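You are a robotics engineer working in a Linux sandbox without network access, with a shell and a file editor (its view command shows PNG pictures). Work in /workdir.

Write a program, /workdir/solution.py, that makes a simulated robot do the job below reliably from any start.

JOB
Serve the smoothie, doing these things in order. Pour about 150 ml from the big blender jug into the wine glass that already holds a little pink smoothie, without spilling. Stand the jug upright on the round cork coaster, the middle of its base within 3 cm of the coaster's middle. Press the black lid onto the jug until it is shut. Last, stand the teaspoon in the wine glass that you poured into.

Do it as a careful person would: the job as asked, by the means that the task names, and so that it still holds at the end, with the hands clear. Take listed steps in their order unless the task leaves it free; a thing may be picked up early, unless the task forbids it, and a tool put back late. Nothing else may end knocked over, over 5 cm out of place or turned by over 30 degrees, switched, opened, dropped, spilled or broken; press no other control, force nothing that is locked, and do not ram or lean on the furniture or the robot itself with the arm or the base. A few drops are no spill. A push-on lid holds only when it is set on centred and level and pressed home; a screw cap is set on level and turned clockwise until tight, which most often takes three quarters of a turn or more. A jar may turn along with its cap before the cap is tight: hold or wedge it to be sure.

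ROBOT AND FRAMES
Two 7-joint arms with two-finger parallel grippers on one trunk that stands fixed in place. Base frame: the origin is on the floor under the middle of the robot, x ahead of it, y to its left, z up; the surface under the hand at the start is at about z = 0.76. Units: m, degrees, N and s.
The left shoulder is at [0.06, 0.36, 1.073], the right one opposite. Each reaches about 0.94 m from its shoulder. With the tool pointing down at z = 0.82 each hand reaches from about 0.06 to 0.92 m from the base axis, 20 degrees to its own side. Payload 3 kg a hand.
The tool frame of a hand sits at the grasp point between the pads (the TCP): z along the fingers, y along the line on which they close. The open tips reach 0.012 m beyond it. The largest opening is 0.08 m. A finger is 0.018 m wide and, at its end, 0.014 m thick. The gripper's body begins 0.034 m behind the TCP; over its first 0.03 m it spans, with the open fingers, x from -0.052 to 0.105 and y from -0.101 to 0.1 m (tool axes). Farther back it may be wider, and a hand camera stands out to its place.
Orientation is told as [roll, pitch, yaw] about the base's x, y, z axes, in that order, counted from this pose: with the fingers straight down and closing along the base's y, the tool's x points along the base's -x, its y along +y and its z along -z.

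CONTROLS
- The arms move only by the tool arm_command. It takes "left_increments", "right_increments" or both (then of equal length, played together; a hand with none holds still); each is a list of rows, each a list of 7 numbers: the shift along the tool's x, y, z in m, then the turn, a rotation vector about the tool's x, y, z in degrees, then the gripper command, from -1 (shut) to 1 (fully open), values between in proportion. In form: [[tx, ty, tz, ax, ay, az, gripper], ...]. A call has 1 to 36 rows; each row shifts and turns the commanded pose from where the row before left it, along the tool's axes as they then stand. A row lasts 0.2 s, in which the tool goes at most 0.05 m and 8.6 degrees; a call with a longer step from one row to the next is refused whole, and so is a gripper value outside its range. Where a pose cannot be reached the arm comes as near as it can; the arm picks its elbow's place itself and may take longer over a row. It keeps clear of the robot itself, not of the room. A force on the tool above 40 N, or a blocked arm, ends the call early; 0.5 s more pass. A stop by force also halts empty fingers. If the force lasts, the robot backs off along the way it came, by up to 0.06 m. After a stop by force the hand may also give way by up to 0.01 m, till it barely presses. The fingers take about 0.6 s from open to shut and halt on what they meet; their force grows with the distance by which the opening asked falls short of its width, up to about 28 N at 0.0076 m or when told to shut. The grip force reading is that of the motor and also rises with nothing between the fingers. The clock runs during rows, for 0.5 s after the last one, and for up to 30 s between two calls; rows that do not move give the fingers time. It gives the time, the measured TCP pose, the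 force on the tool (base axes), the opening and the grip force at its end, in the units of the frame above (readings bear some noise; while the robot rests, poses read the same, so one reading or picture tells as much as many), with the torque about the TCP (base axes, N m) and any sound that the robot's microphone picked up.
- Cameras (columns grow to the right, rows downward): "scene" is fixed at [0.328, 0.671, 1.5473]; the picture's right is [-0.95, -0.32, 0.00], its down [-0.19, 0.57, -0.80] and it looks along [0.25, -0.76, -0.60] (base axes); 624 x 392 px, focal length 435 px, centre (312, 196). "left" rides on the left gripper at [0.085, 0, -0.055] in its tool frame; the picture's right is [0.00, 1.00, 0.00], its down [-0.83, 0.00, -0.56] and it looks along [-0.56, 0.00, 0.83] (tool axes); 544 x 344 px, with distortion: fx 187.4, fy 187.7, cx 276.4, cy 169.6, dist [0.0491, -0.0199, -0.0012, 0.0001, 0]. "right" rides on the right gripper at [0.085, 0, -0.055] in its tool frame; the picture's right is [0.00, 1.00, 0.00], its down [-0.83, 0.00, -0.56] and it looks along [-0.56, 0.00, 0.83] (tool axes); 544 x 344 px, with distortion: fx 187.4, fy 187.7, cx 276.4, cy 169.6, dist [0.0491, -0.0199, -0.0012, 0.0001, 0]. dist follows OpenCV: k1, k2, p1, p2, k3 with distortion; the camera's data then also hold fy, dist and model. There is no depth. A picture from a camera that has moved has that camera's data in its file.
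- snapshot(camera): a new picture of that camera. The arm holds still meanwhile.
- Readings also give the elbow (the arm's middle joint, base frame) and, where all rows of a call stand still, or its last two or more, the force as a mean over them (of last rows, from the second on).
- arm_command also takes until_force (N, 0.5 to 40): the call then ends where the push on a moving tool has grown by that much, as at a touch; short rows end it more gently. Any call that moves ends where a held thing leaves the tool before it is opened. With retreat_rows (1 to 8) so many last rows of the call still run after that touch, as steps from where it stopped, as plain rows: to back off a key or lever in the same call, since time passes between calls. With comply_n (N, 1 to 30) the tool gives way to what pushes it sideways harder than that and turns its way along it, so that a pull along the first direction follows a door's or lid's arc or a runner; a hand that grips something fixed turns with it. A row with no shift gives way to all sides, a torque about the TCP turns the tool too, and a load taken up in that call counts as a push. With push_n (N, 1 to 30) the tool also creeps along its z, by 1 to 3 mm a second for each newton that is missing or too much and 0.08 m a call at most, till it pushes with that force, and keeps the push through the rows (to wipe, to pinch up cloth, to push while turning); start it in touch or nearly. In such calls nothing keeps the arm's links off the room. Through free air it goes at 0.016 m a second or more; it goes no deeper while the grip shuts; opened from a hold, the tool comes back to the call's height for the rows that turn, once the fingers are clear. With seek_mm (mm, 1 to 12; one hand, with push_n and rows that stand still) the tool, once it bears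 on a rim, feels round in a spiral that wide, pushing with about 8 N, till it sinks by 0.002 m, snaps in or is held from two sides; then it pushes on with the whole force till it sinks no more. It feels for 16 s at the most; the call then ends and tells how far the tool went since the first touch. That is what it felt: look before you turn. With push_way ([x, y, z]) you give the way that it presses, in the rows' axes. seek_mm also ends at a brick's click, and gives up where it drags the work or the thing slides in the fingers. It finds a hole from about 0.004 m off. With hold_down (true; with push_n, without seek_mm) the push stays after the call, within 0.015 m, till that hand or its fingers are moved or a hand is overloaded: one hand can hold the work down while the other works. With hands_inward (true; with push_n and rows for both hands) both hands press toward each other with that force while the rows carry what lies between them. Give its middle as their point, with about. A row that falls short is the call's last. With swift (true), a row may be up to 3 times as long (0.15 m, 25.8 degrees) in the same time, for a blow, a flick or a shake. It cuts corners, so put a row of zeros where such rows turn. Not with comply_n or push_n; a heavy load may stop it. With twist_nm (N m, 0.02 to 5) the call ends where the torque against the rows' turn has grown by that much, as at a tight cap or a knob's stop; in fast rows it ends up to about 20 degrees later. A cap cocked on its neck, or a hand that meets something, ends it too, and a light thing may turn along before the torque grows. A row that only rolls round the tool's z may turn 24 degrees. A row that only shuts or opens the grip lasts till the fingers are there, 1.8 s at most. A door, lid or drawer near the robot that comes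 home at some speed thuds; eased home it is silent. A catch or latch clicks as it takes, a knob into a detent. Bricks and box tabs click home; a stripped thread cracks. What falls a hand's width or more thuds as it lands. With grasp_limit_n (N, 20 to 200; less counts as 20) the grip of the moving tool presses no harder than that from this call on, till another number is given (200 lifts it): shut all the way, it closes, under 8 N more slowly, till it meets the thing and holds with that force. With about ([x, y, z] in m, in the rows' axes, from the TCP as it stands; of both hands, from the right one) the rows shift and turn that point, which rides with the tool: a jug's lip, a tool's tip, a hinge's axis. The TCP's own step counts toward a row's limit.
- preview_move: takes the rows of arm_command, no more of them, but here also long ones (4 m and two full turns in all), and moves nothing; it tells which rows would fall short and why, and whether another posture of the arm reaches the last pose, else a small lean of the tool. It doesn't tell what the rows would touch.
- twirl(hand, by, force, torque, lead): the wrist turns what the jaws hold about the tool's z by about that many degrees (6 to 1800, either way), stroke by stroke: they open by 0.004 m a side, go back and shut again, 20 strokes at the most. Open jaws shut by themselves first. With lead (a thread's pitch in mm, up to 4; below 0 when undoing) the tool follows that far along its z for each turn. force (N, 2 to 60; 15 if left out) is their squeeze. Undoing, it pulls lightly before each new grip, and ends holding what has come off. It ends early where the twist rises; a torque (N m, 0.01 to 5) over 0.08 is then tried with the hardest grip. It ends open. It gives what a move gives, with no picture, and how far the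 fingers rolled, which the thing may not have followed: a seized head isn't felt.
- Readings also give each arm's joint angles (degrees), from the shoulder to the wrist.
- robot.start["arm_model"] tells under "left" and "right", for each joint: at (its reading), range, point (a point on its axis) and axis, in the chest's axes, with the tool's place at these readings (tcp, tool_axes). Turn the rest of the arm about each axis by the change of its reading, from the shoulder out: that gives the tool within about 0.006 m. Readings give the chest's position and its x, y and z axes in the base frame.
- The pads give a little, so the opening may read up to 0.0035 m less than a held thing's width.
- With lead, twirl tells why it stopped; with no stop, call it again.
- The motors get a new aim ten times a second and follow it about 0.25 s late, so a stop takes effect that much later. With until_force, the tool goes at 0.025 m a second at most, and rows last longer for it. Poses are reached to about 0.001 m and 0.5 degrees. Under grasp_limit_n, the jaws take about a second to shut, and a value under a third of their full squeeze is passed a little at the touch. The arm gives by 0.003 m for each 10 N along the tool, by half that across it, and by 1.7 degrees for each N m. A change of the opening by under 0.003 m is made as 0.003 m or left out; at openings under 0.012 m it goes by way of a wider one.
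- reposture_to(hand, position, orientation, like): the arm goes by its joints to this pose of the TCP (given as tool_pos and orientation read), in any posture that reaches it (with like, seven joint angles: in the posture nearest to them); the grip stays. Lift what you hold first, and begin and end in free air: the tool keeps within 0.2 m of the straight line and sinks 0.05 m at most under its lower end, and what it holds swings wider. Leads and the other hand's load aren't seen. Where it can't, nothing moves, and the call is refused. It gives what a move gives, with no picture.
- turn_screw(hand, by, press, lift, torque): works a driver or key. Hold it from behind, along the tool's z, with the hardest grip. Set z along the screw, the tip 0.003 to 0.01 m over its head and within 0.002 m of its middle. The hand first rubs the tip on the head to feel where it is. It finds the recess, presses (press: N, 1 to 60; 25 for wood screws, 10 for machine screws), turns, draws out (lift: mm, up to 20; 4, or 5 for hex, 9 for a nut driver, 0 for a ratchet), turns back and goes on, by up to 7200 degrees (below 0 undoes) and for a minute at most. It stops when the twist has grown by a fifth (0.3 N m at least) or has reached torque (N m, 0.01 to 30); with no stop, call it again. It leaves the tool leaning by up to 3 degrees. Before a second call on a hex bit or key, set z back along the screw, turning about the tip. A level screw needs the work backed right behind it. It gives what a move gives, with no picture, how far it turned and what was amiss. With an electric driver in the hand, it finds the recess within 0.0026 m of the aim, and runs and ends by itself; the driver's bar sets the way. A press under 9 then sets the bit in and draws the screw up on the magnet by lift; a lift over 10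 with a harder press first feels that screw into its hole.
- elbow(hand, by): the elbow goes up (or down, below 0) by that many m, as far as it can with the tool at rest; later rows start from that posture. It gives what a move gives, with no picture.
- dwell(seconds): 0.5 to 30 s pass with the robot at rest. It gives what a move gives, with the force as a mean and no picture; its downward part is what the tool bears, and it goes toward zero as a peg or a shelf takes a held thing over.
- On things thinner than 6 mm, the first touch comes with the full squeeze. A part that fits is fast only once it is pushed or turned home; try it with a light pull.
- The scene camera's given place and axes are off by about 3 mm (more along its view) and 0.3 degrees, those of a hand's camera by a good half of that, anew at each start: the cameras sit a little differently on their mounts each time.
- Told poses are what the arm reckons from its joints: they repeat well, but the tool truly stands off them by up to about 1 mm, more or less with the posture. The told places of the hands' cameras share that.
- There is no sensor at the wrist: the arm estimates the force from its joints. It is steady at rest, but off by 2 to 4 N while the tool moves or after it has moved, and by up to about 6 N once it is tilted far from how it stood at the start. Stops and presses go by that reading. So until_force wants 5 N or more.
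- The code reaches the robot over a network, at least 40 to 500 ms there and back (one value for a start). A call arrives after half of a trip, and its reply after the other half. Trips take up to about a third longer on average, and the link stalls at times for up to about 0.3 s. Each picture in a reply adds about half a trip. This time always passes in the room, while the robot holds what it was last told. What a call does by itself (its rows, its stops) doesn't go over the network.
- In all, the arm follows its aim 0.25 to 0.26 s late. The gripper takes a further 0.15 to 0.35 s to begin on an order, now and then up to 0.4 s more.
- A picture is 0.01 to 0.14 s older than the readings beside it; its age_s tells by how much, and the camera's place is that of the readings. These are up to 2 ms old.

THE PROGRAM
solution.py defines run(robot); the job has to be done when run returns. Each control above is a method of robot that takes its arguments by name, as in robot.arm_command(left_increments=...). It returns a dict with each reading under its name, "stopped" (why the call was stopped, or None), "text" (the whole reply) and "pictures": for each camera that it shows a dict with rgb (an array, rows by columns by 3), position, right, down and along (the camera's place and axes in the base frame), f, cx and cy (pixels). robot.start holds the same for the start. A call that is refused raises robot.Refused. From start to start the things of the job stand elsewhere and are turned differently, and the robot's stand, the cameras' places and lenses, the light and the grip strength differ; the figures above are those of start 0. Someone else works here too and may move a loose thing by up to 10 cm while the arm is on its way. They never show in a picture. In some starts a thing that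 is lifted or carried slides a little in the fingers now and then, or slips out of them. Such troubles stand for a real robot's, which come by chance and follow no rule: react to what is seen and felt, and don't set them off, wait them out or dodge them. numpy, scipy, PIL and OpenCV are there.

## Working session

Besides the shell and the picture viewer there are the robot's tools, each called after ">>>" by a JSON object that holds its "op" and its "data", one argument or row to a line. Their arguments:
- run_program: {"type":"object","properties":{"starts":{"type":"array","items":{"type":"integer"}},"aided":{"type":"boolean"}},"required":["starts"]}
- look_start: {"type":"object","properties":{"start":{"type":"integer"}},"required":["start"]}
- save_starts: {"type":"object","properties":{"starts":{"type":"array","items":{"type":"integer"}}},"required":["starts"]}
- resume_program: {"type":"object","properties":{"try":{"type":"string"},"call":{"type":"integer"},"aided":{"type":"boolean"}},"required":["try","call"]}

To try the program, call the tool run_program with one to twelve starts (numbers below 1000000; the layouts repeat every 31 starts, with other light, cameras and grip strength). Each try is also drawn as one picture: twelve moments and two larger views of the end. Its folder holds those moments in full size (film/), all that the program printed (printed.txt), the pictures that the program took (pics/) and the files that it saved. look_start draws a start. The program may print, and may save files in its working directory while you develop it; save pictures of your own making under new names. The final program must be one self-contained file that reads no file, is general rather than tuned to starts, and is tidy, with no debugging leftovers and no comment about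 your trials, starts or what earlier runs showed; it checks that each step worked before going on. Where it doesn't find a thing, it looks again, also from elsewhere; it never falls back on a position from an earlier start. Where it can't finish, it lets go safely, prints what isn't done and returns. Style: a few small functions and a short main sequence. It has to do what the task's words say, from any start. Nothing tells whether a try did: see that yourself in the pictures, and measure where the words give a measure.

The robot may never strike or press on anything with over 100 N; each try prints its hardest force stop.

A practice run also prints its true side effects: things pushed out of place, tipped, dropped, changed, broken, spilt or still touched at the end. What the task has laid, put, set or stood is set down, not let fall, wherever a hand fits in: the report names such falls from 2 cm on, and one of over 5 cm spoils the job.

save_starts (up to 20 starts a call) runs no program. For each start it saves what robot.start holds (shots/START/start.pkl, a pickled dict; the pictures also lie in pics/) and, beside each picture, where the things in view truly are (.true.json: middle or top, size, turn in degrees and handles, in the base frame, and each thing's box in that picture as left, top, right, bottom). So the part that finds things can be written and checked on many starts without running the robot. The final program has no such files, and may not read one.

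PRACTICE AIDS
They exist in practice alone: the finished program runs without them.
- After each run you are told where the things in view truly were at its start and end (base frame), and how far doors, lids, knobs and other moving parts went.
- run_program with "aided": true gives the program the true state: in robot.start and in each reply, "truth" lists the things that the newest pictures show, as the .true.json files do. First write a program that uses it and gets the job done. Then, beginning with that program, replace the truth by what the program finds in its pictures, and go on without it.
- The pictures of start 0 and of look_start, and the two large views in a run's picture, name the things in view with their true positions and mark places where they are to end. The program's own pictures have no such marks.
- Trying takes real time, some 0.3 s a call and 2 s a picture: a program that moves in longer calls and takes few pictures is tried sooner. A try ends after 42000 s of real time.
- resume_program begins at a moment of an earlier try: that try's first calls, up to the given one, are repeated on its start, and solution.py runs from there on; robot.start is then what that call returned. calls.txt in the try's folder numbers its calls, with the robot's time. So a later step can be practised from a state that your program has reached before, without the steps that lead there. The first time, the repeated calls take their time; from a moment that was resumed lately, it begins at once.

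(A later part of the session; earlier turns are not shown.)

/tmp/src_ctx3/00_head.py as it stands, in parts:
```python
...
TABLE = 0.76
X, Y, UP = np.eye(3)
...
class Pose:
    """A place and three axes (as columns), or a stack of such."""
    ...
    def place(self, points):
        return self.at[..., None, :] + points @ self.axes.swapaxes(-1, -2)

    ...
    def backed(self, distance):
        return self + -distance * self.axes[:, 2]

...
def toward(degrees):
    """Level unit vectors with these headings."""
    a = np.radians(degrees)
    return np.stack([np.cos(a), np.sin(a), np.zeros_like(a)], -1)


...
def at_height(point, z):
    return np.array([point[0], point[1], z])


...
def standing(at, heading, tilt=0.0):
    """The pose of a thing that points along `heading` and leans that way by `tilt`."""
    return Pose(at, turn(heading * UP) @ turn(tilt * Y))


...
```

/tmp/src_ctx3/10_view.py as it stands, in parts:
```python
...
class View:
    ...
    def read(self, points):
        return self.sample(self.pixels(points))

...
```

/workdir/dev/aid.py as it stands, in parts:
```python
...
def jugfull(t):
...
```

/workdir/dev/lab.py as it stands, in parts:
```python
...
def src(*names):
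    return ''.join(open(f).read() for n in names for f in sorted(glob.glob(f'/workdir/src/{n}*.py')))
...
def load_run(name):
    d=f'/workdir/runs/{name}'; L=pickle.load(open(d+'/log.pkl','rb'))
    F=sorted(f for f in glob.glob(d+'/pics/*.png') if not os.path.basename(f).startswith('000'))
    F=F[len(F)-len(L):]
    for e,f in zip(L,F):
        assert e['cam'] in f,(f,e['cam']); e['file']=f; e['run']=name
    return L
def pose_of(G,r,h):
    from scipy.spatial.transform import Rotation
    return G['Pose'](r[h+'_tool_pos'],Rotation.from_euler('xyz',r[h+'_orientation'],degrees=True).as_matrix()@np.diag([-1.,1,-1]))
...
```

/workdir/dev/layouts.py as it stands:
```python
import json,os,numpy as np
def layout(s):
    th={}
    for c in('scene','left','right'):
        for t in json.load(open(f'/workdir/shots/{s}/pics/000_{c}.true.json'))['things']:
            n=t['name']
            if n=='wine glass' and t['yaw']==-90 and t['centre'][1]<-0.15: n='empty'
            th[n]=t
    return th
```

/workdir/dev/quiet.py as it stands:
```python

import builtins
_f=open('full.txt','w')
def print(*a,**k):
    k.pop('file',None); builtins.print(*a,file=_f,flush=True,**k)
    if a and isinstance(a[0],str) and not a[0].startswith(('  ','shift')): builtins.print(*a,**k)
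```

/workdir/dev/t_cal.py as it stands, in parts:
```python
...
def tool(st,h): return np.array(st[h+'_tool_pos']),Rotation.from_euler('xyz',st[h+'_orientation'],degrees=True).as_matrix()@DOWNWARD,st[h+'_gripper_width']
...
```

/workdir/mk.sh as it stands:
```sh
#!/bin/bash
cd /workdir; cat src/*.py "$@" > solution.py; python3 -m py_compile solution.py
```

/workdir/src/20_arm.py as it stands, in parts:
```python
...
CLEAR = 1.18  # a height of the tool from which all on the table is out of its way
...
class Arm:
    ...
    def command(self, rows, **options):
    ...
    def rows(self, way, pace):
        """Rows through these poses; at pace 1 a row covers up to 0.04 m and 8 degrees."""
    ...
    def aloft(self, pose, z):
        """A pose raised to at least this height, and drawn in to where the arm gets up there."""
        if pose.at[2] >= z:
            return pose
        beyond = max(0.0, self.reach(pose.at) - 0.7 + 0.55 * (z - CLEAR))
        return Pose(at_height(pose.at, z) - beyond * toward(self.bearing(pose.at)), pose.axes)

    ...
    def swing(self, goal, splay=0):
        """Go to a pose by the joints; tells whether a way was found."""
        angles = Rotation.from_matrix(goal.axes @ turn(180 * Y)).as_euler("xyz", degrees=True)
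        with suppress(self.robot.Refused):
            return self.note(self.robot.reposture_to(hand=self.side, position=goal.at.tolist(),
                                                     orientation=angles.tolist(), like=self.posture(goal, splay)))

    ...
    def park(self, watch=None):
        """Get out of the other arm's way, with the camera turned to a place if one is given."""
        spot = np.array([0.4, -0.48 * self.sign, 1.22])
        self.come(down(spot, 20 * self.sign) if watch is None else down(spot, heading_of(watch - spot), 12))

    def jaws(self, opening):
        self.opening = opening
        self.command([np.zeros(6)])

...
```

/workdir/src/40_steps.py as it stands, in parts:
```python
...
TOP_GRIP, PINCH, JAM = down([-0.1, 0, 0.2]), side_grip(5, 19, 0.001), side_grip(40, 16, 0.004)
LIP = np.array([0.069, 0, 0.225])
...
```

```bash
cd /workdir/dev; export OMP_NUM_THREADS=1; sed -n 12,30p aid.py; cat > p20.py <<'E'
from lab import *
G={}; exec(src('00','10','20','30','35','40')+open('/workdir/dev/aid.py').read(),G); globals().update({k:v for k,v in G.items() if not k.startswith('__')})
for run in sys.argv[1:]:
    L=load_run(run); print(run)
    for i,e in enumerate(L):
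        if 'pour_dashes' in e['where'] and e['cam']=='right':
            T={}
            for t in e['pic']['truth']:
                if t['name']!='wine glass' or t['centre'][1]>-0.15: T.setdefault(t['name'],t)
            J=jugfull(T['blender jug']); g=np.array(T['wine glass']['centre']); nxt=L[i+1]; tool=pose_of(G,e['r'],'left')
            est=tool@Pose(*nxt['hold']); d=toward(J.heading); s=np.cross(UP,d); f=lambda P: ((np.array([d,s,UP])@(P.place(LIP[None])[0]-at_height(g,TABLE+0.2)))*1000).round(1)
            print('  ',e['n'],'true lip',f(J),'est',f(est),'tilt %.1f %.1f'%(J.tilt,est.tilt),'rel turn',Rotation.from_matrix(J.axes.T@est.axes).as_rotvec(degrees=True).round(1),'true roll %.1f'%np.degrees(np.arcsin(J.axes[2,1])))
E
python3 p20.py 053_start191 053_start206 053_start208 053_start211 052_start160 052_start163
```

```text
        R=M(x)
        return np.r_[(R@[-0.088,0,0.042]-d)/0.0005,((x[0]-t['yaw']+180)%360-180)/0.3*max(0.1,abs(np.cos(np.radians(x[1])))),(np.degrees(np.arccos(min(1,R[2,2])))-t['tilt'])/0.3,x[2]/20]
    R=M(least_squares(res,[t['yaw'],t['tilt']*0.9,0.5]).x)
    return Pose(c+R@[0.031,0,-0.1125],R)
def true_jug(views,*a):
    t=_t(views,'blender jug')
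    return t and standing(np.array(t['centre'])+0.031*toward(t['yaw'])-0.1125*UP,t['yaw'])
def true_hold(views,left):
    t=_t(views,'blender jug')
    if t is None: print('no jug truth'); return left.hold
    J=jugfull(t); h=left.pose.inverse()@J; g=h.inverse()
    print('        jug tilt %.1f heading %.1f'%(J.tilt,J.heading),'tcp',g.at,'z',g.axes[:,2].round(2),'y',g.axes[:,1].round(2),'w',left.width)
    return h
def true_glass(views,*a):
    t=_t(views,'wine glass',lambda t:not(t['yaw']==-90 and t['centre'][1]<-0.15))
    return t and standing(at_height(t['centre'],TABLE),0)
def true_coaster(views):
    t=_t(views,'coaster')
    return t and standing(at_height(t['centre'],TABLE+0.006),0)
053_start191
   91 true lip [-12.8  -0.3  34.1] est [-10.9  -1.4  32.9] tilt 59.1 59.8 rel turn [-1.   0.7 -1.4] true roll 1.7
   94 true lip [-12.9   2.6  33.5] est [-11.8  -2.3  32.1] tilt 63.2 63.6 rel turn [ 0.1  0.4 -2.7] true roll 1.5
   97 true lip [-12.8   1.8  31.1] est [-10.7  -1.4  31.1] tilt 67.3 67.3 rel turn [-0.4  0.  -2.3] true roll 1.3
   100 true lip [-12.7   3.4  27.1] est [-9.8 -1.5 28. ] tilt 69.0 68.6 rel turn [ 0.4 -0.3 -2.3] true roll 1.1
   103 true lip [-11.3  -8.2  26.2] est [ -6.9 -11.8  28. ] tilt 70.1 69.2 rel turn [-0.6 -0.9 -2.1] true roll 1.3
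053_start206
   99 true lip [-13.4   3.6  30.6] est [-10.9  -2.   32.2] tilt 60.5 59.9 rel turn [ 0.5 -0.6 -3. ] true roll 2.3
   102 true lip [-13.4   0.9  32.3] est [-12.   -4.2  32.6] tilt 63.3 63.2 rel turn [ 0.9 -0.1 -2.8] true roll 0.9
   105 true lip [-11.4  -0.6  31.8] est [-9.  -4.4 32.4] tilt 66.3 65.8 rel turn [ 0.8 -0.4 -2.5] true roll 0.6
   108 true lip [-11.9  -1.7  28.6] est [-9.6 -7.6 29.4] tilt 67.9 67.3 rel turn [ 0.5 -0.6 -3.5] true roll 0.8
   111 true lip [-12.1   2.   26.3] est [-9.8 -5.5 26.7] tilt 69.3 68.9 rel turn [ 1.2 -0.4 -3.7] true roll 0.3
   114 true lip [-12.4  -2.9  24.6] est [-10.   -9.   25.3] tilt 71.2 70.7 rel turn [ 0.5 -0.5 -3.4] true roll -0.0
053_start208
   88 true lip [-13.6   1.7  32.6] est [-10.5  -2.1  32.4] tilt 60.1 60.0 rel turn [-0.6 -0.1 -1.8] true roll 1.7
   91 true lip [-12.9  -0.8  34.4] est [-10.2  -3.9  34.2] tilt 63.3 63.2 rel turn [-1.4 -0.1 -2. ] true roll 1.8
   94 true lip [-13.2   3.9  32.4] est [-10.   -4.2  33.3] tilt 67.2 66.8 rel turn [ 1.8 -0.4 -1.9] true roll 0.5
   97 true lip [-13.8   2.6  26.9] est [-11.4  -2.4  26.4] tilt 69.9 69.9 rel turn [ 0.2  0.  -1.9] true roll 1.2
   100 true lip [-14.    2.2  25.2] est [-11.2  -3.5  23.7] tilt 71.8 71.8 rel turn [ 0.8  0.  -1.8] true roll 0.9
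   103 true lip [-11.3  -8.   25.5] est [ -8.4 -10.6  24.5] tilt 72.9 72.7 rel turn [-0.  -0.3 -1.3] true roll 1.1
053_start211
   86 true lip [-13.7   2.9  32.9] est [-15.2   2.7  33.7] tilt 59.1 59.3 rel turn [-0.9  0.2 -0.2] true roll 0.2
   89 true lip [-13.    0.2  32.1] est [-14.2  -0.3  32.1] tilt 63.4 63.6 rel turn [-0.6  0.2 -0.4] true roll -0.2
   92 true lip [-12.7   0.2  29.8] est [-14.3   0.3  28.9] tilt 67.0 67.5 rel turn [-0.2  0.5 -0.3] true roll -0.1
   95 true lip [-12.2   0.7  26.6] est [-13.6  -2.1  25.9] tilt 70.8 71.0 rel turn [ 0.3  0.2 -1.1] true roll 0.0
   98 true lip [-12.2   0.9  25.5] est [-13.4  -3.4  24.3] tilt 72.5 72.9 rel turn [ 1.2  0.4 -1.3] true roll -0.6
052_start160
   95 true lip [-11.1   0.1  32.5] est [-10.2   1.5  32.7] tilt 60.1 59.9 rel turn [-0.4 -0.2 -0.9] true roll 1.0
   98 true lip [-10.8  -3.5  32.6] est [-10.1  -0.5  33.5] tilt 63.9 63.7 rel turn [-1.1 -0.3 -1. ] true roll 1.2
   101 true lip [-11.2  -5.3  30.7] est [-9.8 -5.2 32.3] tilt 65.9 65.3 rel turn [ 0.2 -0.6 -1. ] true roll -0.2
   104 true lip [-11.1  -4.3  28.6] est [-9.9 -3.4 28.8] tilt 67.9 67.7 rel turn [-0.1 -0.3 -1. ] true roll -0.4
   107 true lip [-11.4  -3.   25. ] est [-10.4  -0.5  25.2] tilt 70.2 69.9 rel turn [-0.2 -0.2 -0.5] true roll -0.2
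   110 true lip [-9.8 -1.9 24.3] est [-10.8   0.   23.1] tilt 71.3 71.7 rel turn [1.2 0.4 0. ] true roll -0.4
052_start163
   88 true lip [-16.4   8.3  31. ] est [-13.6   1.6  32. ] tilt 60.3 60.2 rel turn [ 1.  -0.1 -2. ] true roll 1.4
   91 true lip [-16.2   2.9  31.1] est [-13.5  -1.4  32.2] tilt 64.1 63.9 rel turn [-0.6 -0.2 -2.1] true roll 1.6
   94 true lip [-15.8   5.5  28.9] est [-13.3   2.   30. ] tilt 68.2 68.1 rel turn [ 1.  -0.1 -1.2] true roll 1.4
   97 true lip [-14.7   3.4  26.6] est [-11.8  -1.3  26. ] tilt 69.2 69.4 rel turn [-0.1  0.2 -1.9] true roll 1.5
```

```bash
cd /workdir; ./mk.sh dev/log.py dev/quiet.py; grep -c "splay=60" solution.py
```

```text
1
```

>>> {"op": "run_program", "data": {
  "starts": [217,218,221,223,224,226],
  "aided": true
}}

```text
start 217: the program ran to its end; ended at 284 s after 148 calls; force stops 0; side effects: none; picture: runs/055_start217/film.png
truly, at the start (base frame, m): blender jug middle [0.57, -0.131, 0.873], turned 90.0 degrees; wine glass middle [0.845, 0.037, 0.86], turned 122.0 degrees; coaster middle [0.566, 0.064, 0.763], turned -50.0 degrees; teaspoon middle [0.408, -0.171, 0.767], turned 164.0 degrees; wine glass middle [0.675, -0.295, 0.86], turned -90.0 degrees
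truly, at the end (base frame, m): blender jug middle [0.431, -0.007, 0.873], turned -23.0 degrees; wine glass middle [0.845, 0.037, 0.86], turned 122.0 degrees; coaster middle [0.566, 0.064, 0.763], turned -50.0 degrees; teaspoon middle [0.408, -0.171, 0.767], turned 164.0 degrees
GLASSWARE 0.57 0.93 [ 0.67  -0.396  0.76 ] [ 0.674 -0.296  0.76 ]
PLACE [ 0.46 -0.02  0.76] 0.75 0.034 0.04 [ 0.57 -0.1   0.76]
DOWN lean [ 0. -1.  0.] gap 0.0005
Trouble: the left hand can't reach where it should.
GLASSWARE 0.57 0.93 [ 0.67  -0.396  0.76 ] [ 0.674 -0.296  0.76 ]
Trouble: the left hand can't reach where it should.
GLASSWARE 0.57 0.93 [ 0.67  -0.396  0.76 ] [ 0.674 -0.296  0.76 ]
Trouble: the left hand can't reach where it should.
GLASSWARE 0.57 0.93 [ 0.67  -0.396  0.76 ] [ 0.674 -0.296  0.76 ]
Trouble: the left hand can't reach where it should.
Not done: pouring 150 ml into the glass; standing the jug on the coaster; pressing the lid on; standing the spoon in the glass.

start 218: the program ran to its end; ended at 531 s after 282 calls; force stops 0; side effects: none; picture: runs/055_start218/film.png
truly, at the start (base frame, m): blender jug middle [0.699, -0.029, 0.873], turned 90.0 degrees; wine glass middle [0.739, 0.306, 0.86], turned -64.0 degrees; coaster middle [0.63, 0.163, 0.763], turned 152.0 degrees; teaspoon middle [0.598, -0.307, 0.767], turned 164.0 degrees; blender lid middle [0.578, 0.342, 0.782], turned -90.0 degrees
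truly, at the end (base frame, m): blender jug middle [0.609, 0.181, 0.879], turned -26.0 degrees; wine glass middle [0.739, 0.306, 0.86], turned -64.0 degrees; coaster middle [0.631, 0.163, 0.763], turned 152.0 degrees; teaspoon middle [0.726, 0.306, 0.922], turned -2.0 degrees
truly, parts that move: blender speed dial turns from 0 (shut) to 90 (open) degrees: 0 at the start, 0 to 0 on the way, 0 at the end
GLASSWARE 0.37 0.79 [ 0.77  -0.296  0.76 ] [ 0.778 -0.196  0.76 ]
PLACE [ 0.54 -0.08  0.76] -0.25 0.038 0.037 [0.7  0.01 0.76]
DOWN lean [-1. -1.  0.] gap 0.0020
POUR tilt 60.0 missing 150 miss [-2. -5. -0.]
POUR tilt 63.8 missing 132 miss [-1. -2. -5.]
POUR tilt 67.3 missing 67 miss [-0.  4. -5.]
POUR tilt 70.3 missing 20 miss [-0. -2. -4.]
POUR tilt 72.0 missing 11 miss [-0.  1. -2.]
POUR tilt 73.5 missing -7 miss [ 0.  2. -1.]
PLACE [0.54 0.06 0.76] 0.0 0.038 0.024 [0.63 0.16 0.77]
DOWN lean [-1. 55.  0.] gap 0.0013
DOWN lean [-0. -1.  0.] gap 0.0025
JUG OFF COASTER [0.0028 0.0018 0.    ]
LID hold [0.0001 0.0002 0.0354]
LID sunk 0.0103 [ 0.0017 -0.0012 -0.0131] snap
SPOON skew 1 True [array([0.741, 0.304, 0.76 ]), array([ 0.77 , -0.296,  0.76 ]), array([ 0.778, -0.196,  0.76 ])]
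Trouble: the spoon lies on the table.
Trouble: the spoon was not found.
Trouble: the spoon was not found.
Trouble: the spoon was not found.
Not done: standing the spoon in the glass.

start 221: the program ran to its end; ended at 486 s after 250 calls; force stops 0; side effects: none; picture: runs/055_start221/film.png
truly, at the start (base frame, m): blender jug middle [0.57, -0.081, 0.873], turned 90.0 degrees; wine glass middle [0.666, 0.247, 0.86], turned 44.0 degrees; coaster middle [0.4, 0.003, 0.763], turned 173.0 degrees; teaspoon middle [0.549, -0.256, 0.767], turned 151.0 degrees; wine glass middle [0.675, -0.245, 0.86], turned -90.0 degrees
truly, at the end (base frame, m): blender jug middle [0.376, 0.025, 0.879], turned -35.0 degrees; wine glass middle [0.666, 0.247, 0.86], turned 44.0 degrees; coaster middle [0.402, 0.002, 0.763], turned 173.0 degrees; teaspoon middle [0.654, 0.249, 0.922], turned -11.0 degrees
truly, parts that move: blender speed dial turns from 0 (shut) to 90 (open) degrees: 0 at the start, 0 to 0 on the way, 0 at the end
GLASSWARE 0.59 0.92 [ 0.67  -0.344  0.76 ] [ 0.678 -0.248  0.76 ]
PLACE [0.52 0.08 0.76] 0.25 0.043 0.046 [ 0.57 -0.05  0.76]
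DOWN lean [ 0. -0.  0.] gap 0.0037
POUR tilt 59.3 missing 150 miss [-0.  0. -2.]
POUR tilt 62.8 missing 147 miss [-3.  0. -6.]
POUR tilt 65.7 missing 98 miss [ 0.  6. -6.]
POUR tilt 69.7 missing 24 miss [-1. -0. -8.]
POUR tilt 71.1 missing 18 miss [ 2.  9. -3.]
POUR tilt 72.7 missing 6 miss [ 0.  4. -3.]
PLACE [0.52 0.12 0.76] 0.0 0.038 0.024 [0.4  0.   0.77]
DOWN lean [-1. 54.  0.] gap 0.0017
DOWN lean [-0. -1.  0.] gap 0.0028
JUG OFF COASTER [ 0.0005 -0.0001  0.    ]
LID hold [-0.0011  0.      0.0355]
LID sunk 0.0104 [ 0.0017 -0.0015 -0.0135] snap
SPOON skew -1 True [array([0.666, 0.246, 0.76 ]), array([ 0.67 , -0.344,  0.76 ]), array([ 0.678, -0.248,  0.76 ])]
The smoothie is served.

start 223: the program ran to its end; ended at 484 s after 246 calls; force stops 0; side effects: none; picture: runs/055_start223/film.png
truly, at the start (base frame, m): blender jug middle [0.553, -0.198, 0.873], turned 90.0 degrees; wine glass middle [0.733, 0.152, 0.86], turned 22.0 degrees; coaster middle [0.429, 0.062, 0.763], turned -70.0 degrees; teaspoon middle [0.562, -0.4, 0.767], turned -107.0 degrees; wine glass middle [0.675, -0.295, 0.86], turned -90.0 degrees
truly, at the end (base frame, m): blender jug middle [0.399, 0.074, 0.879], turned -26.0 degrees; wine glass middle [0.733, 0.152, 0.86], turned 22.0 degrees; coaster middle [0.43, 0.061, 0.763], turned -70.0 degrees; teaspoon middle [0.72, 0.152, 0.922], turned 7.0 degrees
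truly, parts that move: blender speed dial turns from 0 (shut) to 90 (open) degrees: 0 at the start, 0 to 0 on the way, 0 at the end; blender pulse button slides from 0 (shut) to 3 (open) mm: -0 at the start, -0 to -0 on the way, -0 at the end
GLASSWARE 0.47 0.92 [ 0.674 -0.396  0.76 ] [ 0.678 -0.296  0.76 ]
PLACE [ 0.48 -0.16  0.76] -0.5 0.045 0.083 [ 0.56 -0.16  0.76]
DOWN lean [ 0. -0.  0.] gap 0.0020
POUR tilt 61.2 missing 150 miss [ 1. -2.  1.]
POUR tilt 63.7 missing 107 miss [-1.  1. -5.]
POUR tilt 68.7 missing 32 miss [ 4.  3. -4.]
POUR tilt 69.9 missing 15 miss [-2. -0. -5.]
POUR tilt 70.3 missing 4 miss [-0.  8. -4.]
PLACE [ 0.46 -0.08  0.76] -0.5 0.039 0.022 [0.43 0.06 0.77]
DOWN lean [ 0. 54. -0.] gap -0.0006
DOWN lean [-0. -0.  0.] gap 0.0020
JUG OFF COASTER [-0.0006 -0.0002  0.    ]
LID hold [-0.001  -0.0015  0.0337]
LID sunk 0.0125 [ 0.0015 -0.0007 -0.0131] 
LID sunk -0.0010 [0.0002 0.0004 0.001 ] 
LID sunk -0.0011 [0.0004 0.0003 0.0011] 
LID sunk -0.0012 [-0.0004 -0.      0.0012] 
LID sunk -0.0012 [-0.0001  0.0003  0.0012] 
LID sunk 0.0109 [ 0.0015 -0.0016 -0.0123] snap
SPOON skew -35 True [array([0.734, 0.155, 0.76 ]), array([ 0.674, -0.396,  0.76 ]), array([ 0.678, -0.296,  0.76 ])]
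The smoothie is served.

start 224: the program ran to its end; ended at 530 s after 229 calls; force stops 0; side effects: none; picture: runs/055_start224/film.png
truly, at the start (base frame, m): blender jug middle [0.62, -0.131, 0.873], turned 90.0 degrees; wine glass middle [0.822, 0.255, 0.86], turned 18.0 degrees; coaster middle [0.497, 0.074, 0.763], turned -97.0 degrees; teaspoon middle [0.453, -0.151, 0.767], turned 167.0 degrees
truly, at the end (base frame, m): blender jug middle [0.469, 0.09, 0.879], turned -27.0 degrees; wine glass middle [0.822, 0.255, 0.86], turned 18.0 degrees; coaster middle [0.497, 0.074, 0.763], turned -97.0 degrees; teaspoon middle [0.807, 0.255, 0.923], turned -11.0 degrees
GLASSWARE 0.48 0.88 [ 0.718 -0.396  0.76 ] [ 0.722 -0.296  0.76 ]
PLACE [ 0.5  -0.06  0.76] 0.25 0.035 0.049 [ 0.62 -0.1   0.76]
DOWN lean [ 0.  0. -0.] gap 0.0010
POUR tilt 59.3 missing 150 miss [-1.  2. -1.]
POUR tilt 62.8 missing 119 miss [-1. -0. -5.]
POUR tilt 67.6 missing 48 miss [ 1. -2. -4.]
POUR tilt 68.8 missing 14 miss [-2.  1. -5.]
POUR tilt 70.2 missing 3 miss [-2.  2. -4.]
PLACE [0.64 0.1  0.76] 0.0 0.042 0.025 [0.5  0.08 0.77]
DOWN lean [-1. 55.  0.] gap 0.0009
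DOWN lean [ 0. -0.  0.] gap 0.0014
JUG OFF COASTER [0.0002 0.0009 0.    ]
LID hold [-0.002   0.      0.0347]
LID sunk 0.0100 [ 0.0019 -0.0011 -0.0122] snap
SPOON skew 1 True [array([0.821, 0.255, 0.76 ]), array([ 0.718, -0.396,  0.76 ]), array([ 0.722, -0.296,  0.76 ])]
The smoothie is served.

start 226: the program ran to its end; ended at 486 s after 229 calls; force stops 0; side effects: none; picture: runs/055_start226/film.png
truly, at the start (base frame, m): blender jug middle [0.53, -0.041, 0.873], turned 90.0 degrees; wine glass middle [0.806, 0.215, 0.86], turned -159.0 degrees; coaster middle [0.394, 0.132, 0.763], turned 177.0 degrees; teaspoon middle [0.521, -0.337, 0.767], turned 26.0 degrees
truly, at the end (base frame, m): blender jug middle [0.367, 0.138, 0.879], turned -9.0 degrees; wine glass middle [0.806, 0.215, 0.86], turned -159.0 degrees; coaster middle [0.395, 0.132, 0.763], turned 177.0 degrees; teaspoon middle [0.794, 0.219, 0.922], turned -14.0 degrees; blender lid middle [0.397, 0.126, 1.0], turned -90.0 degrees
truly, parts that move: blender speed dial turns from 0 (shut) to 90 (open) degrees: 0 at the start, 0 to 0 on the way, 0 at the end; blender pulse button slides from 0 (shut) to 3 (open) mm: -0 at the start, -0 to -0 on the way, -0 at the end
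GLASSWARE 0.42 0.78 [ 0.67  -0.296  0.76 ] [ 0.674 -0.196  0.76 ]
PLACE [ 0.44 -0.06  0.76] -0.5 0.035 0.058 [ 0.53 -0.01  0.76]
DOWN lean [-1. -1.  0.] gap -0.0004
POUR tilt 60.0 missing 150 miss [ 1. -0. -0.]
POUR tilt 63.7 missing 127 miss [-1.  0. -4.]
POUR tilt 67.4 missing 62 miss [-2. -0. -5.]
POUR tilt 69.5 missing 25 miss [-1. -2. -4.]
POUR tilt 71.5 missing 6 miss [-1. -1. -2.]
PLACE [0.54 0.18 0.76] -1.0 0.033 0.017 [0.4  0.13 0.77]
DOWN lean [-2. 55.  0.] gap -0.0010
DOWN lean [ 0. -0.  0.] gap 0.0004
JUG OFF COASTER [0.0027 0.0004 0.    ]
LID hold [-0.0021 -0.0007  0.0349]
LID sunk 0.0111 [ 0.0018 -0.0014 -0.0128] snap
SPOON skew -39 True [array([0.806, 0.215, 0.76 ]), array([ 0.67 , -0.296,  0.76 ]), array([ 0.674, -0.196,  0.76 ])]
The smoothie is served.
```

```bash
cd /workdir; grep -n -m1 -B22 -A6 "Trouble" runs/055_start217/full.txt | cut -c1-230; echo; grep -n -m1 -B10 -A12 "Trouble" runs/055_start218/full.txt | cut -c1-200
```

```text
52-      find_coaster fit 0.21 NO [ 0.768 -0.251  0.766] 0
53-      follow [0.4  0.23 0.3  0.4  0.17]
54-      held tilt 0.3 tcp [-120.   -6.  144.]
55-   50 100.7 attempt>pour>pick_up_tipped>skim>set_down>lower_over>carry>go>command l 1 p [0.348, 0.0249, 0.9196] q [67, 38, 7, 112, -56, 117, 17] F [1.3, 2.1, -17.6] w 0.0314 40.8  
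56-   51 102.4 attempt>pour>pick_up_tipped>skim>set_down>feel>command l 13 p [0.3477, 0.0249, 0.9033] q [68, 40, 6, 111, -56, 116, 18] F [1.5, 2.3, -12.0] w 0.0314 40.4 STOP stopped in row 6 (left hand): the force on the tool chan
57-DOWN lean [ 0. -1.  0.] gap 0.0005
58-   52 104.3 attempt>pour>pick_up_tipped>skim>set_down>let_go>jaws>command l 1 p [0.3476, 0.0246, 0.902] q [68, 40, 6, 111, -56, 116, 18] F [3.2, 2.3, 0.3] w 0.0603 0.1  
59-   53 105.7 attempt>pour>pick_up_tipped>skim>set_down>let_go>go>command l 4 p [0.3109, -0.0353, 0.896] q [72, 47, 8, 99, -53, 122, 16] F [3.3, 2.5, -0.8] w 0.0603 0.1  
60-   54 107.8 attempt>pour>pick_up_tipped>grasp_jug>turn_jug>inspect_jug>park>come>rise>go>command l 8 p [0.3113, -0.0358, 1.1804] q [73, 18, 10, 103, -65, 136, -10] F [2.8, 1.3, -2.0] w 0.0603 0.0  
61-   55 111.3 attempt>pour>pick_up_tipped>grasp_jug>turn_jug>inspect_jug>park>come>swing l 0 p [0.4, 0.4801, 1.2197] q [-18, -36, -1, 131, 0, 85, -39] F [-0.4, -0.4, -1.0] w 0.0603 0.1  
62-   56 115.9 attempt>pour>pick_up_tipped>grasp_jug>turn_jug>inspect_jug>close_in>approach>come>swing r 0 p [0.3691, 0.0222, 1.1801] q [33, -13, 16, 116, 4, 76, 73] F [1.8, 0.2, 0.8] w 0.0655 0.0  
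63-   57 121.4 attempt>pour>pick_up_tipped>grasp_jug>turn_jug>inspect_jug>close_in>approach>come>ease>feel>command r 25 p [0.3694, 0.0225, 1.0597] q [33, -9, 18, 130, 4, 59, 73] F [-0.8, 1.3, 1.6] w 0.0655 0.1  
64-      find_jug fit 0.63  [ 0.461 -0.021  0.76 ] -23
65-   59 124.1 attempt>pour>pick_up_tipped>grasp_jug>park>come>rise>go>command r 4 p [0.3688, 0.0216, 1.1806] q [32, -13, 17, 117, 4, 76, 73] F [-0.4, 1.2, -0.1] w 0.0655 0.0  
66-   60 129.1 attempt>pour>pick_up_tipped>grasp_jug>park>come>swing r 0 p [0.3999, -0.48, 1.2201] q [-26, -34, 0, 129, 12, 88, -109] F [0.7, 1.0, 0.4] w 0.0655 0.1  
67-   61 129.9 attempt>pour>pick_up_tipped>grasp_jug>jaws>command l 1 p [0.3996, 0.4802, 1.2198] q [-18, -36, -1, 131, -1, 85, -39] F [-0.4, 0.9, -0.6] w 0.0603 0.0  
68-   62 132.7 attempt>pour>pick_up_tipped>grasp_jug>come>swing l 0 p [0.3042, -0.0264, 1.1797] q [51, 10, 35, 113, -68, 128, -43] F [3.7, 2.2, -1.7] w 0.0603 0.0  
69-   63 134.3 attempt>pour>pick_up_tipped>grasp_jug>come>ease>feel>command l 36 p [0.3045, -0.0268, 1.1624] q [51, 12, 35, 114, -67, 128, -40] F [3.2, 1.9, -0.2] w 0.0603 0.0  
70-   64 135.1 attempt>pour>pick_up_tipped>grasp_jug>come>ease>feel>command l 19 p [0.3044, -0.0267, 1.1626] q [51, 12, 35, 114, -67, 128, -40] F [3.2, 2.0, -0.2] w 0.0603 0.1  
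71-   65 135.8 attempt>pour>pick_up_tipped>grasp_jug>come>go>command l 10 p [0.3044, -0.0267, 1.1626] q [51, 12, 35, 114, -67, 128, -40] F [3.1, 1.9, -0.2] w 0.0603 0.0  
72-   66 136.6 attempt>pour>pick_up_tipped>grasp_jug>come>go>command l 10 p [0.3044, -0.0267, 1.1625] q [51, 12, 35, 114, -67, 128, -40] F [3.2, 2.0, -0.2] w 0.0603 0.0  
73-   67 137.4 attempt>pour>pick_up_tipped>grasp_jug>come>go>command l 10 p [0.3045, -0.0267, 1.1626] q [51, 12, 35, 114, -67, 128, -40] F [3.2, 1.9, -0.1] w 0.0603 0.1  
74:Trouble: the left hand can't reach where it should.
75-   68 139.8 attempt>free_hands>park>come>swing r 0 p [0.3998, -0.4794, 1.2206] q [-19, -36, -1, 130, 0, 85, -39] F [0.3, 0.1, -0.4] w 0.0655 0.1  
76-   69 140.6 attempt>free_hands>park>come>rise>go>command l 1 p [0.3047, -0.0267, 1.1801] q [51, 11, 35, 113, -68, 128, -43] F [1.7, 2.0, -3.2] w 0.0603 0.1  
77-   70 143.4 attempt>free_hands>park>come>swing l 0 p [0.3994, 0.4801, 1.2198] q [-18, -36, -1, 131, 0, 85, -39] F [1.2, -0.5, -1.3] w 0.0603 0.1  
78-      find_jug fit 0.74  [ 0.461 -0.017  0.76 ] -22
79-   73 147.7 attempt>pour>survey>come>swing l 0 p [0.4797, 0.1399, 1.3001] q [27, -13, 1, 99, 0, 94, 17] F [0.3, 0.7, -1.3] w 0.0603 0.0  
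80-   75 149.6 attempt>pour>survey>come>swing l 0 p [0.6705, 0.0995, 1.2095] q [24, 21, -1, 69, 0, 90, 13] F [-0.4, 0.1, -0.4] w 0.0603 0.0  

256-  231 471.1 attempt>stand_spoon>close_in>approach>go>command l 3 p [0.7175, 0.3059, 1.1461] q [-10, 12, 16, 94, -4, 64, -177] F [1.5, -0.4, 0.7] w 0.0091 39.0  
257-      find_glass fit 0.82  [0.743 0.304 0.76 ] 0
258-  233 475.0 attempt>stand_spoon>go>command l 12 p [0.7207, 0.3046, 1.0101] q [-12, 19, 18, 106, -8, 46, -175] F [0.0, -1.4, 1.6] w 0.0091 39.1  
259-  234 476.8 attempt>stand_spoon>feel>command l 5 p [0.7209, 0.3063, 0.9865] q [-12, 21, 18, 107, -9, 43, -174] F [1.6, -1.4, 2.5] w 0.0091 38.9  
260-  236 478.3 attempt>stand_spoon>let_go>jaws>command l 1 p [0.7205, 0.3062, 0.9862] q [-12, 21, 18, 108, -9, 43, -174] F [1.9, -1.2, 1.8] w 0.0403 0.1  
261-  237 479.7 attempt>stand_spoon>let_go>go>command l 4 p [0.7084, 0.3073, 1.0551] q [-13, 14, 19, 106, -6, 50, -176] F [0.5, -0.7, -0.8] w 0.0403 0.0  
262-  238 481.1 attempt>stand_spoon>jaws>command l 1 p [0.7084, 0.3074, 1.0551] q [-13, 14, 19, 106, -6, 50, -176] F [0.4, -1.0, -0.1] w 0.0801 0.0  
263-  240 482.7 attempt>stand_spoon>park>come>rise>go>command l 4 p [0.7084, 0.3075, 1.1806] q [-13, 10, 20, 92, -4, 68, -177] F [1.0, -0.1, -1.2] w 0.0801 0.1  
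264-  241 486.4 attempt>stand_spoon>park>come>swing l 0 p [0.4, 0.4807, 1.22] q [-26, -41, 1, 136, 10, 77, -54] F [2.0, -1.8, 0.3] w 0.0801 0.0  
265-      find_spoon fit 0.28  [ 0.434 -0.061  0.76 ] -82
266:Trouble: the spoon lies on the table.
267-  243 488.1 attempt>free_hands>park>come>go>command l 3 p [0.4002, 0.4795, 1.2196] q [-28, -36, 7, 131, 4, 85, -44] F [1.6, -1.4, -0.3] w 0.0801 0.2  
268-  244 488.9 attempt>stand_spoon>take_spoon>jaws>command r 1 p [0.4002, -0.4804, 1.2202] q [-18, -36, -1, 131, 0, 85, -39] F [-0.3, 1.9, -1.2] w 0.0483 0.1  
269-      find_spoon fit 0.19 NO [ 0.438 -0.067  0.76 ] 81
270-      find_spoon fit 0.27 NO [ 0.437 -0.08   0.76 ] -82
271-      find_spoon fit 0.17 NO [ 0.438 -0.067  0.76 ] 80
272-  248 492.2 attempt>stand_spoon>take_spoon>close_in>locate>come>swing r 0 p [0.3398, -0.3801, 1.3204] q [-4, -44, 0, 121, 0, 103, -14] F [0.9, 2.0, 1.1] w 0.0483 0.0  
273-      find_spoon fit 0.15 NO [0.435 0.071 0.76 ] 77
274-  250 495.1 attempt>stand_spoon>take_spoon>close_in>locate>come>swing r 0 p [0.6197, -0.4205, 1.2498] q [-5, 1, -1, 91, 0, 88, -76] F [0.1, 3.3, -0.1] w 0.0483 0.0  
275-      find_spoon fit 0.06 NO [ 0.89  -0.096  0.76 ] 53
276-  252 497.8 attempt>stand_spoon>take_spoon>close_in>locate>come>swing r 0 p [0.2992, -0.5, 1.1998] q [-30, -52, 0, 143, 0, 88, -70] F [0.0, 1.0, 0.3] w 0.0483 0.1  
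277-      find_spoon fit 0.16 NO [0.43  0.006 0.76 ] 78
278-  254 500.3 attempt>stand_spoon>take_spoon>close_in>locate>come>swing r 0 p [0.5001, -0.5498, 1.3003] q [-25, -12, 1, 98, 0, 94, -74] F [-2.6, 1.4, 0.2] w 0.0483 0.1  
```

```bash
cd /workdir; grep -n -A42 "^LID hold" runs/055_start223/full.txt | cut -c1-220; grep -n "jug_in_place" runs/055_start223/full.txt | tail -3
```

```text
202:LID hold [-0.001  -0.0015  0.0337]
203-  184 376.3 attempt>shut_jug><genexpr>>press_lid>carry>go>command l 1 p [0.4257, 0.0655, 1.0328] q [29, -11, 10, 137, 2, 54, 28] F [0.1, 0.7, -0.5] w 0.0378 31.3  
204-  185 378.4 attempt>shut_jug><genexpr>>press_lid>feel>command l 7 p [0.4256, 0.0661, 1.0102] q [29, -9, 10, 138, 2, 50, 28] F [-0.1, 1.6, 1.9] w 0.0378 31.0 STOP stopped in row 7 (left hand): the force on the tool ch
205-  186 382.1 attempt>shut_jug><genexpr>>press_lid>command l 15 p [0.4266, 0.065, 1.0096] q [29, -9, 10, 138, 2, 50, 28] F [-2.8, 4.4, 28.2] w 0.0378 31.0  
206-LID sunk 0.0125 [ 0.0015 -0.0007 -0.0131] 
207-  187 382.9 attempt>shut_jug><genexpr>>press_lid>rise>go>command l 1 p [0.4249, 0.0658, 1.0221] q [28, -10, 10, 138, 2, 53, 28] F [0.3, 0.8, -2.4] w 0.0378 31.1  
208-  188 383.6 attempt>shut_jug><genexpr>>press_lid>rise>go>command l 1 p [0.4268, 0.0652, 1.0367] q [28, -11, 10, 136, 2, 54, 28] F [-1.6, -0.3, -1.6] w 0.0378 31.2  
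209-  189 384.4 attempt>shut_jug><genexpr>>press_lid>carry>go>command l 1 p [0.4279, 0.0655, 1.0323] q [28, -11, 10, 137, 2, 54, 28] F [-1.1, 1.9, 0.4] w 0.0378 30.8  
210-  190 385.9 attempt>shut_jug><genexpr>>press_lid>feel>command l 6 p [0.4285, 0.066, 1.0237] q [28, -10, 10, 137, 2, 53, 28] F [-1.8, 0.3, 1.6] w 0.0378 31.0 STOP stopped in row 5 (left hand): the force on the tool ch
211-LID sunk -0.0010 [0.0002 0.0004 0.001 ] 
212-  191 386.7 attempt>shut_jug><genexpr>>press_lid>rise>go>command l 1 p [0.4285, 0.0661, 1.0355] q [28, -11, 10, 136, 2, 55, 28] F [0.8, 0.5, -0.5] w 0.0378 30.9  
213-  192 387.4 attempt>shut_jug><genexpr>>press_lid>carry>go>command l 1 p [0.4273, 0.0674, 1.0328] q [28, -11, 10, 137, 2, 54, 28] F [0.5, 0.9, 0.1] w 0.0378 31.4  
214-  193 388.9 attempt>shut_jug><genexpr>>press_lid>feel>command l 7 p [0.4273, 0.0683, 1.0238] q [28, -10, 10, 137, 2, 53, 28] F [0.7, 1.2, 1.1] w 0.0378 31.4 STOP stopped in row 5 (left hand): the force on the tool ch
215-LID sunk -0.0011 [0.0004 0.0003 0.0011] 
216-  194 389.7 attempt>shut_jug><genexpr>>press_lid>rise>go>command l 1 p [0.4269, 0.0685, 1.0354] q [28, -11, 10, 137, 2, 54, 28] F [0.7, 0.9, -0.1] w 0.0378 31.0  
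217-  195 390.5 attempt>shut_jug><genexpr>>press_lid>carry>go>command l 1 p [0.4248, 0.0679, 1.0328] q [28, -11, 10, 137, 2, 54, 28] F [-0.6, 0.2, 0.3] w 0.0378 31.3  
218-  196 392.0 attempt>shut_jug><genexpr>>press_lid>feel>command l 7 p [0.4236, 0.068, 1.0239] q [28, -10, 10, 138, 2, 53, 28] F [0.3, 1.7, 2.0] w 0.0378 30.7 STOP stopped in row 5 (left hand): the force on the tool cha
219-LID sunk -0.0012 [-0.0004 -0.      0.0012] 
220-  197 392.8 attempt>shut_jug><genexpr>>press_lid>rise>go>command l 1 p [0.4234, 0.068, 1.0359] q [28, -12, 10, 137, 2, 55, 28] F [0.1, 0.2, -1.5] w 0.0378 31.2  
221-  198 393.5 attempt>shut_jug><genexpr>>press_lid>carry>go>command l 1 p [0.4231, 0.0659, 1.0324] q [28, -11, 11, 137, 3, 54, 28] F [0.8, 1.5, 0.8] w 0.0378 31.1  
222-  199 394.9 attempt>shut_jug><genexpr>>press_lid>feel>command l 6 p [0.4224, 0.0659, 1.0239] q [28, -10, 11, 138, 2, 53, 28] F [1.2, 1.6, 2.8] w 0.0378 31.0 STOP stopped in row 4 (left hand): the force on the tool ch
223-LID sunk -0.0012 [-0.0001  0.0003  0.0012] 
224-  200 395.7 attempt>shut_jug><genexpr>>press_lid>rise>go>command l 1 p [0.4223, 0.066, 1.0357] q [28, -12, 11, 137, 3, 54, 28] F [0.6, 1.0, -0.6] w 0.0374 30.8  
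225-  201 396.5 attempt>shut_jug><genexpr>>press_lid>carry>go>command l 1 p [0.4243, 0.0628, 1.033] q [28, -11, 11, 137, 2, 54, 28] F [-0.7, 1.1, -0.9] w 0.0374 31.2  
226-  202 398.5 attempt>shut_jug><genexpr>>press_lid>feel>command l 7 p [0.4243, 0.0623, 1.0118] q [28, -9, 11, 138, 2, 51, 29] F [0.2, 1.4, 0.2] w 0.0374 31.3 STOP stopped in row 7 (left hand): the force on the tool cha
227-  203 402.0 attempt>shut_jug><genexpr>>press_lid>command l 15 p [0.4253, 0.0616, 1.0104] q [28, -9, 11, 138, 2, 50, 29] F [-2.3, 2.9, 28.9] w 0.0374 31.1  HEARD snap
228-LID sunk 0.0109 [ 0.0015 -0.0016 -0.0123] snap
229-  204 404.6 attempt>shut_jug>let_go>jaws>command l 1 p [0.4253, 0.0617, 1.0107] q [28, -9, 11, 138, 2, 50, 29] F [-0.3, 1.0, -0.3] w 0.0796 0.0  
230-  205 405.9 attempt>shut_jug>let_go>go>command l 4 p [0.4243, 0.0628, 1.0667] q [28, -13, 11, 134, 3, 59, 28] F [0.8, 0.2, -0.2] w 0.0796 0.1  
231-  206 406.7 attempt>shut_jug>let_go>go>command l 1 p [0.4246, 0.0617, 1.0802] q [28, -14, 11, 132, 3, 61, 28] F [1.0, -0.7, 0.2] w 0.0796 0.0  
232-  207 408.0 attempt>shut_jug>park>come>rise>go>command l 3 p [0.4241, 0.0616, 1.18] q [27, -17, 11, 120, 3, 76, 28] F [-0.2, 0.6, -0.1] w 0.0796 0.1  
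233-  208 410.4 attempt>shut_jug>park>come>swing l 0 p [0.3999, 0.4804, 1.2206] q [-18, -36, -1, 130, 0, 85, -39] F [1.1, -0.3, 0.4] w 0.0796 0.1  
234-  209 411.3 attempt>stand_spoon>take_spoon>park>come>rise>go>command r 2 p [0.3859, -0.175, 1.1805] q [-1, -44, 16, 144, 36, 72, -78] F [0.1, 0.4, -1.2] w 0.0662 0.1  
235-  210 413.2 attempt>stand_spoon>take_spoon>park>come>swing r 0 p [0.3998, -0.4803, 1.2195] q [-18, -36, -1, 130, 0, 85, -39] F [-1.8, 0.6, 2.7] w 0.0662 0.1  
236-  211 414.2 attempt>stand_spoon>take_spoon>jaws>command r 1 p [0.3998, -0.4802, 1.2195] q [-18, -36, -1, 130, 0, 85, -39] F [-1.9, 0.5, 2.8] w 0.05 0.1  
237-      find_spoon fit 0.60  [ 0.566 -0.4    0.76 ] 77
238-  213 416.1 attempt>stand_spoon>take_spoon>close_in>approach>come_beside_jug>come>swing r 0 p [0.5674, -0.3951, 1.1802] q [-5, -10, 1, 113, 0, 76, -43] F [-0.3, -1.1, 2.1] w 0.05 0.0  
239-  214 423.9 attempt>stand_spoon>take_spoon>close_in>approach>come_beside_jug>come>ease>feel>command r 36 p [0.5675, -0.3958, 1.0038] q [-5, -2, 1, 131, 0, 51, -43] F [1.9, 1.3, 1.9] w 0.05 0.0  
240-  215 429.7 attempt>stand_spoon>take_spoon>close_in>approach>come_beside_jug>come>ease>feel>command r 26 p [0.5673, -0.3954, 0.8766] q [-5, 12, 1, 136, 0, 32, -43] F [-0.8, 0.1, 1.5] w 0.05 0.1  
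241-  216 430.5 attempt>stand_spoon>take_spoon>close_in>approach>come_beside_jug>come>go>command r 1 p [0.5669, -0.3955, 0.8732] q [-5, 12, 1, 136, 0, 32, -43] F [0.5, -0.8, 2.4] w 0.05 0.1  
242-      find_spoon fit 0.82  [ 0.562 -0.403  0.76 ] 74
243-SPOON skew -35 True [array([0.734, 0.155, 0.76 ]), array([ 0.674, -0.396,  0.76 ]), array([ 0.678, -0.296,  0.76 ])]
244-  218 432.1 attempt>stand_spoon>take_spoon>come>ease>feel>command r 3 p [0.5637, -0.3988, 0.8631] q [-5, 13, 0, 137, -1, 30, -43] F [0.5, 0.3, 1.4] w 0.05 0.1  
148:      jug_in_place fit 0.53  [ 0.458 -0.084  0.76 ] -69
185:      jug_in_place fit 0.53  [0.427 0.063 0.766] -26
201:      jug_in_place fit 0.58  [0.43  0.066 0.766] -26
```

```bash
cd /workdir; cat > dev/x24.py <<'E'


def run(robot):
    left, right = Arm(robot, "left"), Arm(robot, "right")
    right.park([0.461, -0.021, 0.76])
    left.park()
    left.jaws(0.06)
    jug = standing(np.array([0.461, -0.021, 0.76]), -23)
    goal = (jug @ PINCH).backed(0.07)
    r = left.swing(left.aloft(goal, CLEAR))
    print(np.round(r["left_joint angles"]))
    p = robot.preview_move(left_increments=[[*map(float, row), 0.5] for row in left.rows([goal], 1)])
    print({k: v for k, v in p.items() if k != "pictures"})
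    r = left.command(left.rows([goal], 0.5)[:3])
    print(r["text"][:1500])
    robot.snapshot(camera="scene")
E
./mk.sh dev/x24.py
```

```text
(no output)
```

>>> {"op": "run_program", "data": {
  "starts": [217],
  "aided": true
}}

```text
start 217: the program ran to its end; ended at 12 s after 7 calls; force stops 0; side effects: none; picture: runs/056_start217/film.png
truly, at the start (base frame, m): blender jug middle [0.57, -0.131, 0.873], turned 90.0 degrees; wine glass middle [0.845, 0.037, 0.86], turned 122.0 degrees; coaster middle [0.566, 0.064, 0.763], turned -50.0 degrees; teaspoon middle [0.408, -0.171, 0.767], turned 164.0 degrees; wine glass middle [0.675, -0.295, 0.86], turned -90.0 degrees
truly, at the end (base frame, m): blender jug middle [0.57, -0.131, 0.873], turned 90.0 degrees; wine glass middle [0.845, 0.037, 0.86], turned 122.0 degrees; coaster middle [0.566, 0.064, 0.763], turned -50.0 degrees; teaspoon middle [0.408, -0.171, 0.767], turned 164.0 degrees
[ 51.  11.  35. 113. -68. 129. -43.]
{'stopped': None, 'text': 'left hand would fall short: row 1, 2, 3, 4, 5, 6, 7 (row 1: the arm would meet the other arm; short by 0.022 m and 0.0 degrees; another posture of the arm reaches the last pose)', 'left hand would fall short': 'row 1, 2, 3, 4, 5, 6, 7 (row 1: the arm would meet the other arm; short by 0.022 m and 0.0 degrees; another posture of the arm reaches the last pose)', 'truth': [{'name': 'blender jug', 'centre': [0.57, -0.131, 0.873], 'size': [0.205, 0.143, 0.225], 'yaw': 90.0, 'tilt': 0, 'foot_top_z': [0.76, 0.985], 'handles': [[0.57, -0.219, 0.915]]}, {'name': 'wine glass', 'centre': [0.845, 0.037, 0.86], 'size': [0.077, 0.077, 0.2], 'yaw': 122.0, 'tilt': 0, 'foot_top_z': [0.76, 0.959]}, {'name': 'coaster', 'centre': [0.566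, 0.064, 0.763], 'size': [0.1, 0.1, 0.006], 'yaw': -50.0, 'tilt': 0, 'foot_top_z': [0.76, 0.766]}, {'name': 'teaspoon', 'centre': [0.408, -0.171, 0.767], 'size': [0.14, 0.029, 0.014], 'yaw': 164.0, 'tilt': 0, 'foot_top_z': [0.76, 0.774], 'handles': [[0.427, -0.176, 0.767]]}]}
time: 12.3
left_tool_pos: [0.3043, -0.0275, 1.1633]
left_orientation: [91.2, 85.1, -40.8]
left_contact_force: [3.7, 1.5, 0.3]
left_moment: [-0.17, -0.11, 0.18]
left_gripper_width: 0.0599
left_gripper_force: 0.0
left_joint angles: [50.8, 12.4, 35.2, 113.4, -67.1, 128.6, -40.6]
left_elbow: [0.1079, 0.226, 1.367]
left hand out of reach, approached as far as the arm can: row 2 (row 2: the arm would meet the other arm; short by 0.02 m and 0.0 degrees)
right_tool_pos: [0.4001, -0.4797, 1.22]
right_orientation: [0.0, -11.8, 82.5]
right_contact_force: [0.7, -1.3, 0.0]
right_moment: [0.06, 0.04, 0.05]
right_gripper_width: 0.0799
right_gripper_force: 0.0
right_joint angles: [-26.2, -33.6, 0.3, 128.9, 11.4, 88.4, -109.1]
right_elbow: [-0.0352, -0.313, 1.3821]
left joints allow a turn about the tool's z of: [170.0, -160.0]
chest position: [-0.0, 0.0001, 1.0732]
chest axes: [[1.0, 0.0, 0.0], [0.0, 1.0, 0.0], [0.0, 0.0, 1.0]]
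```

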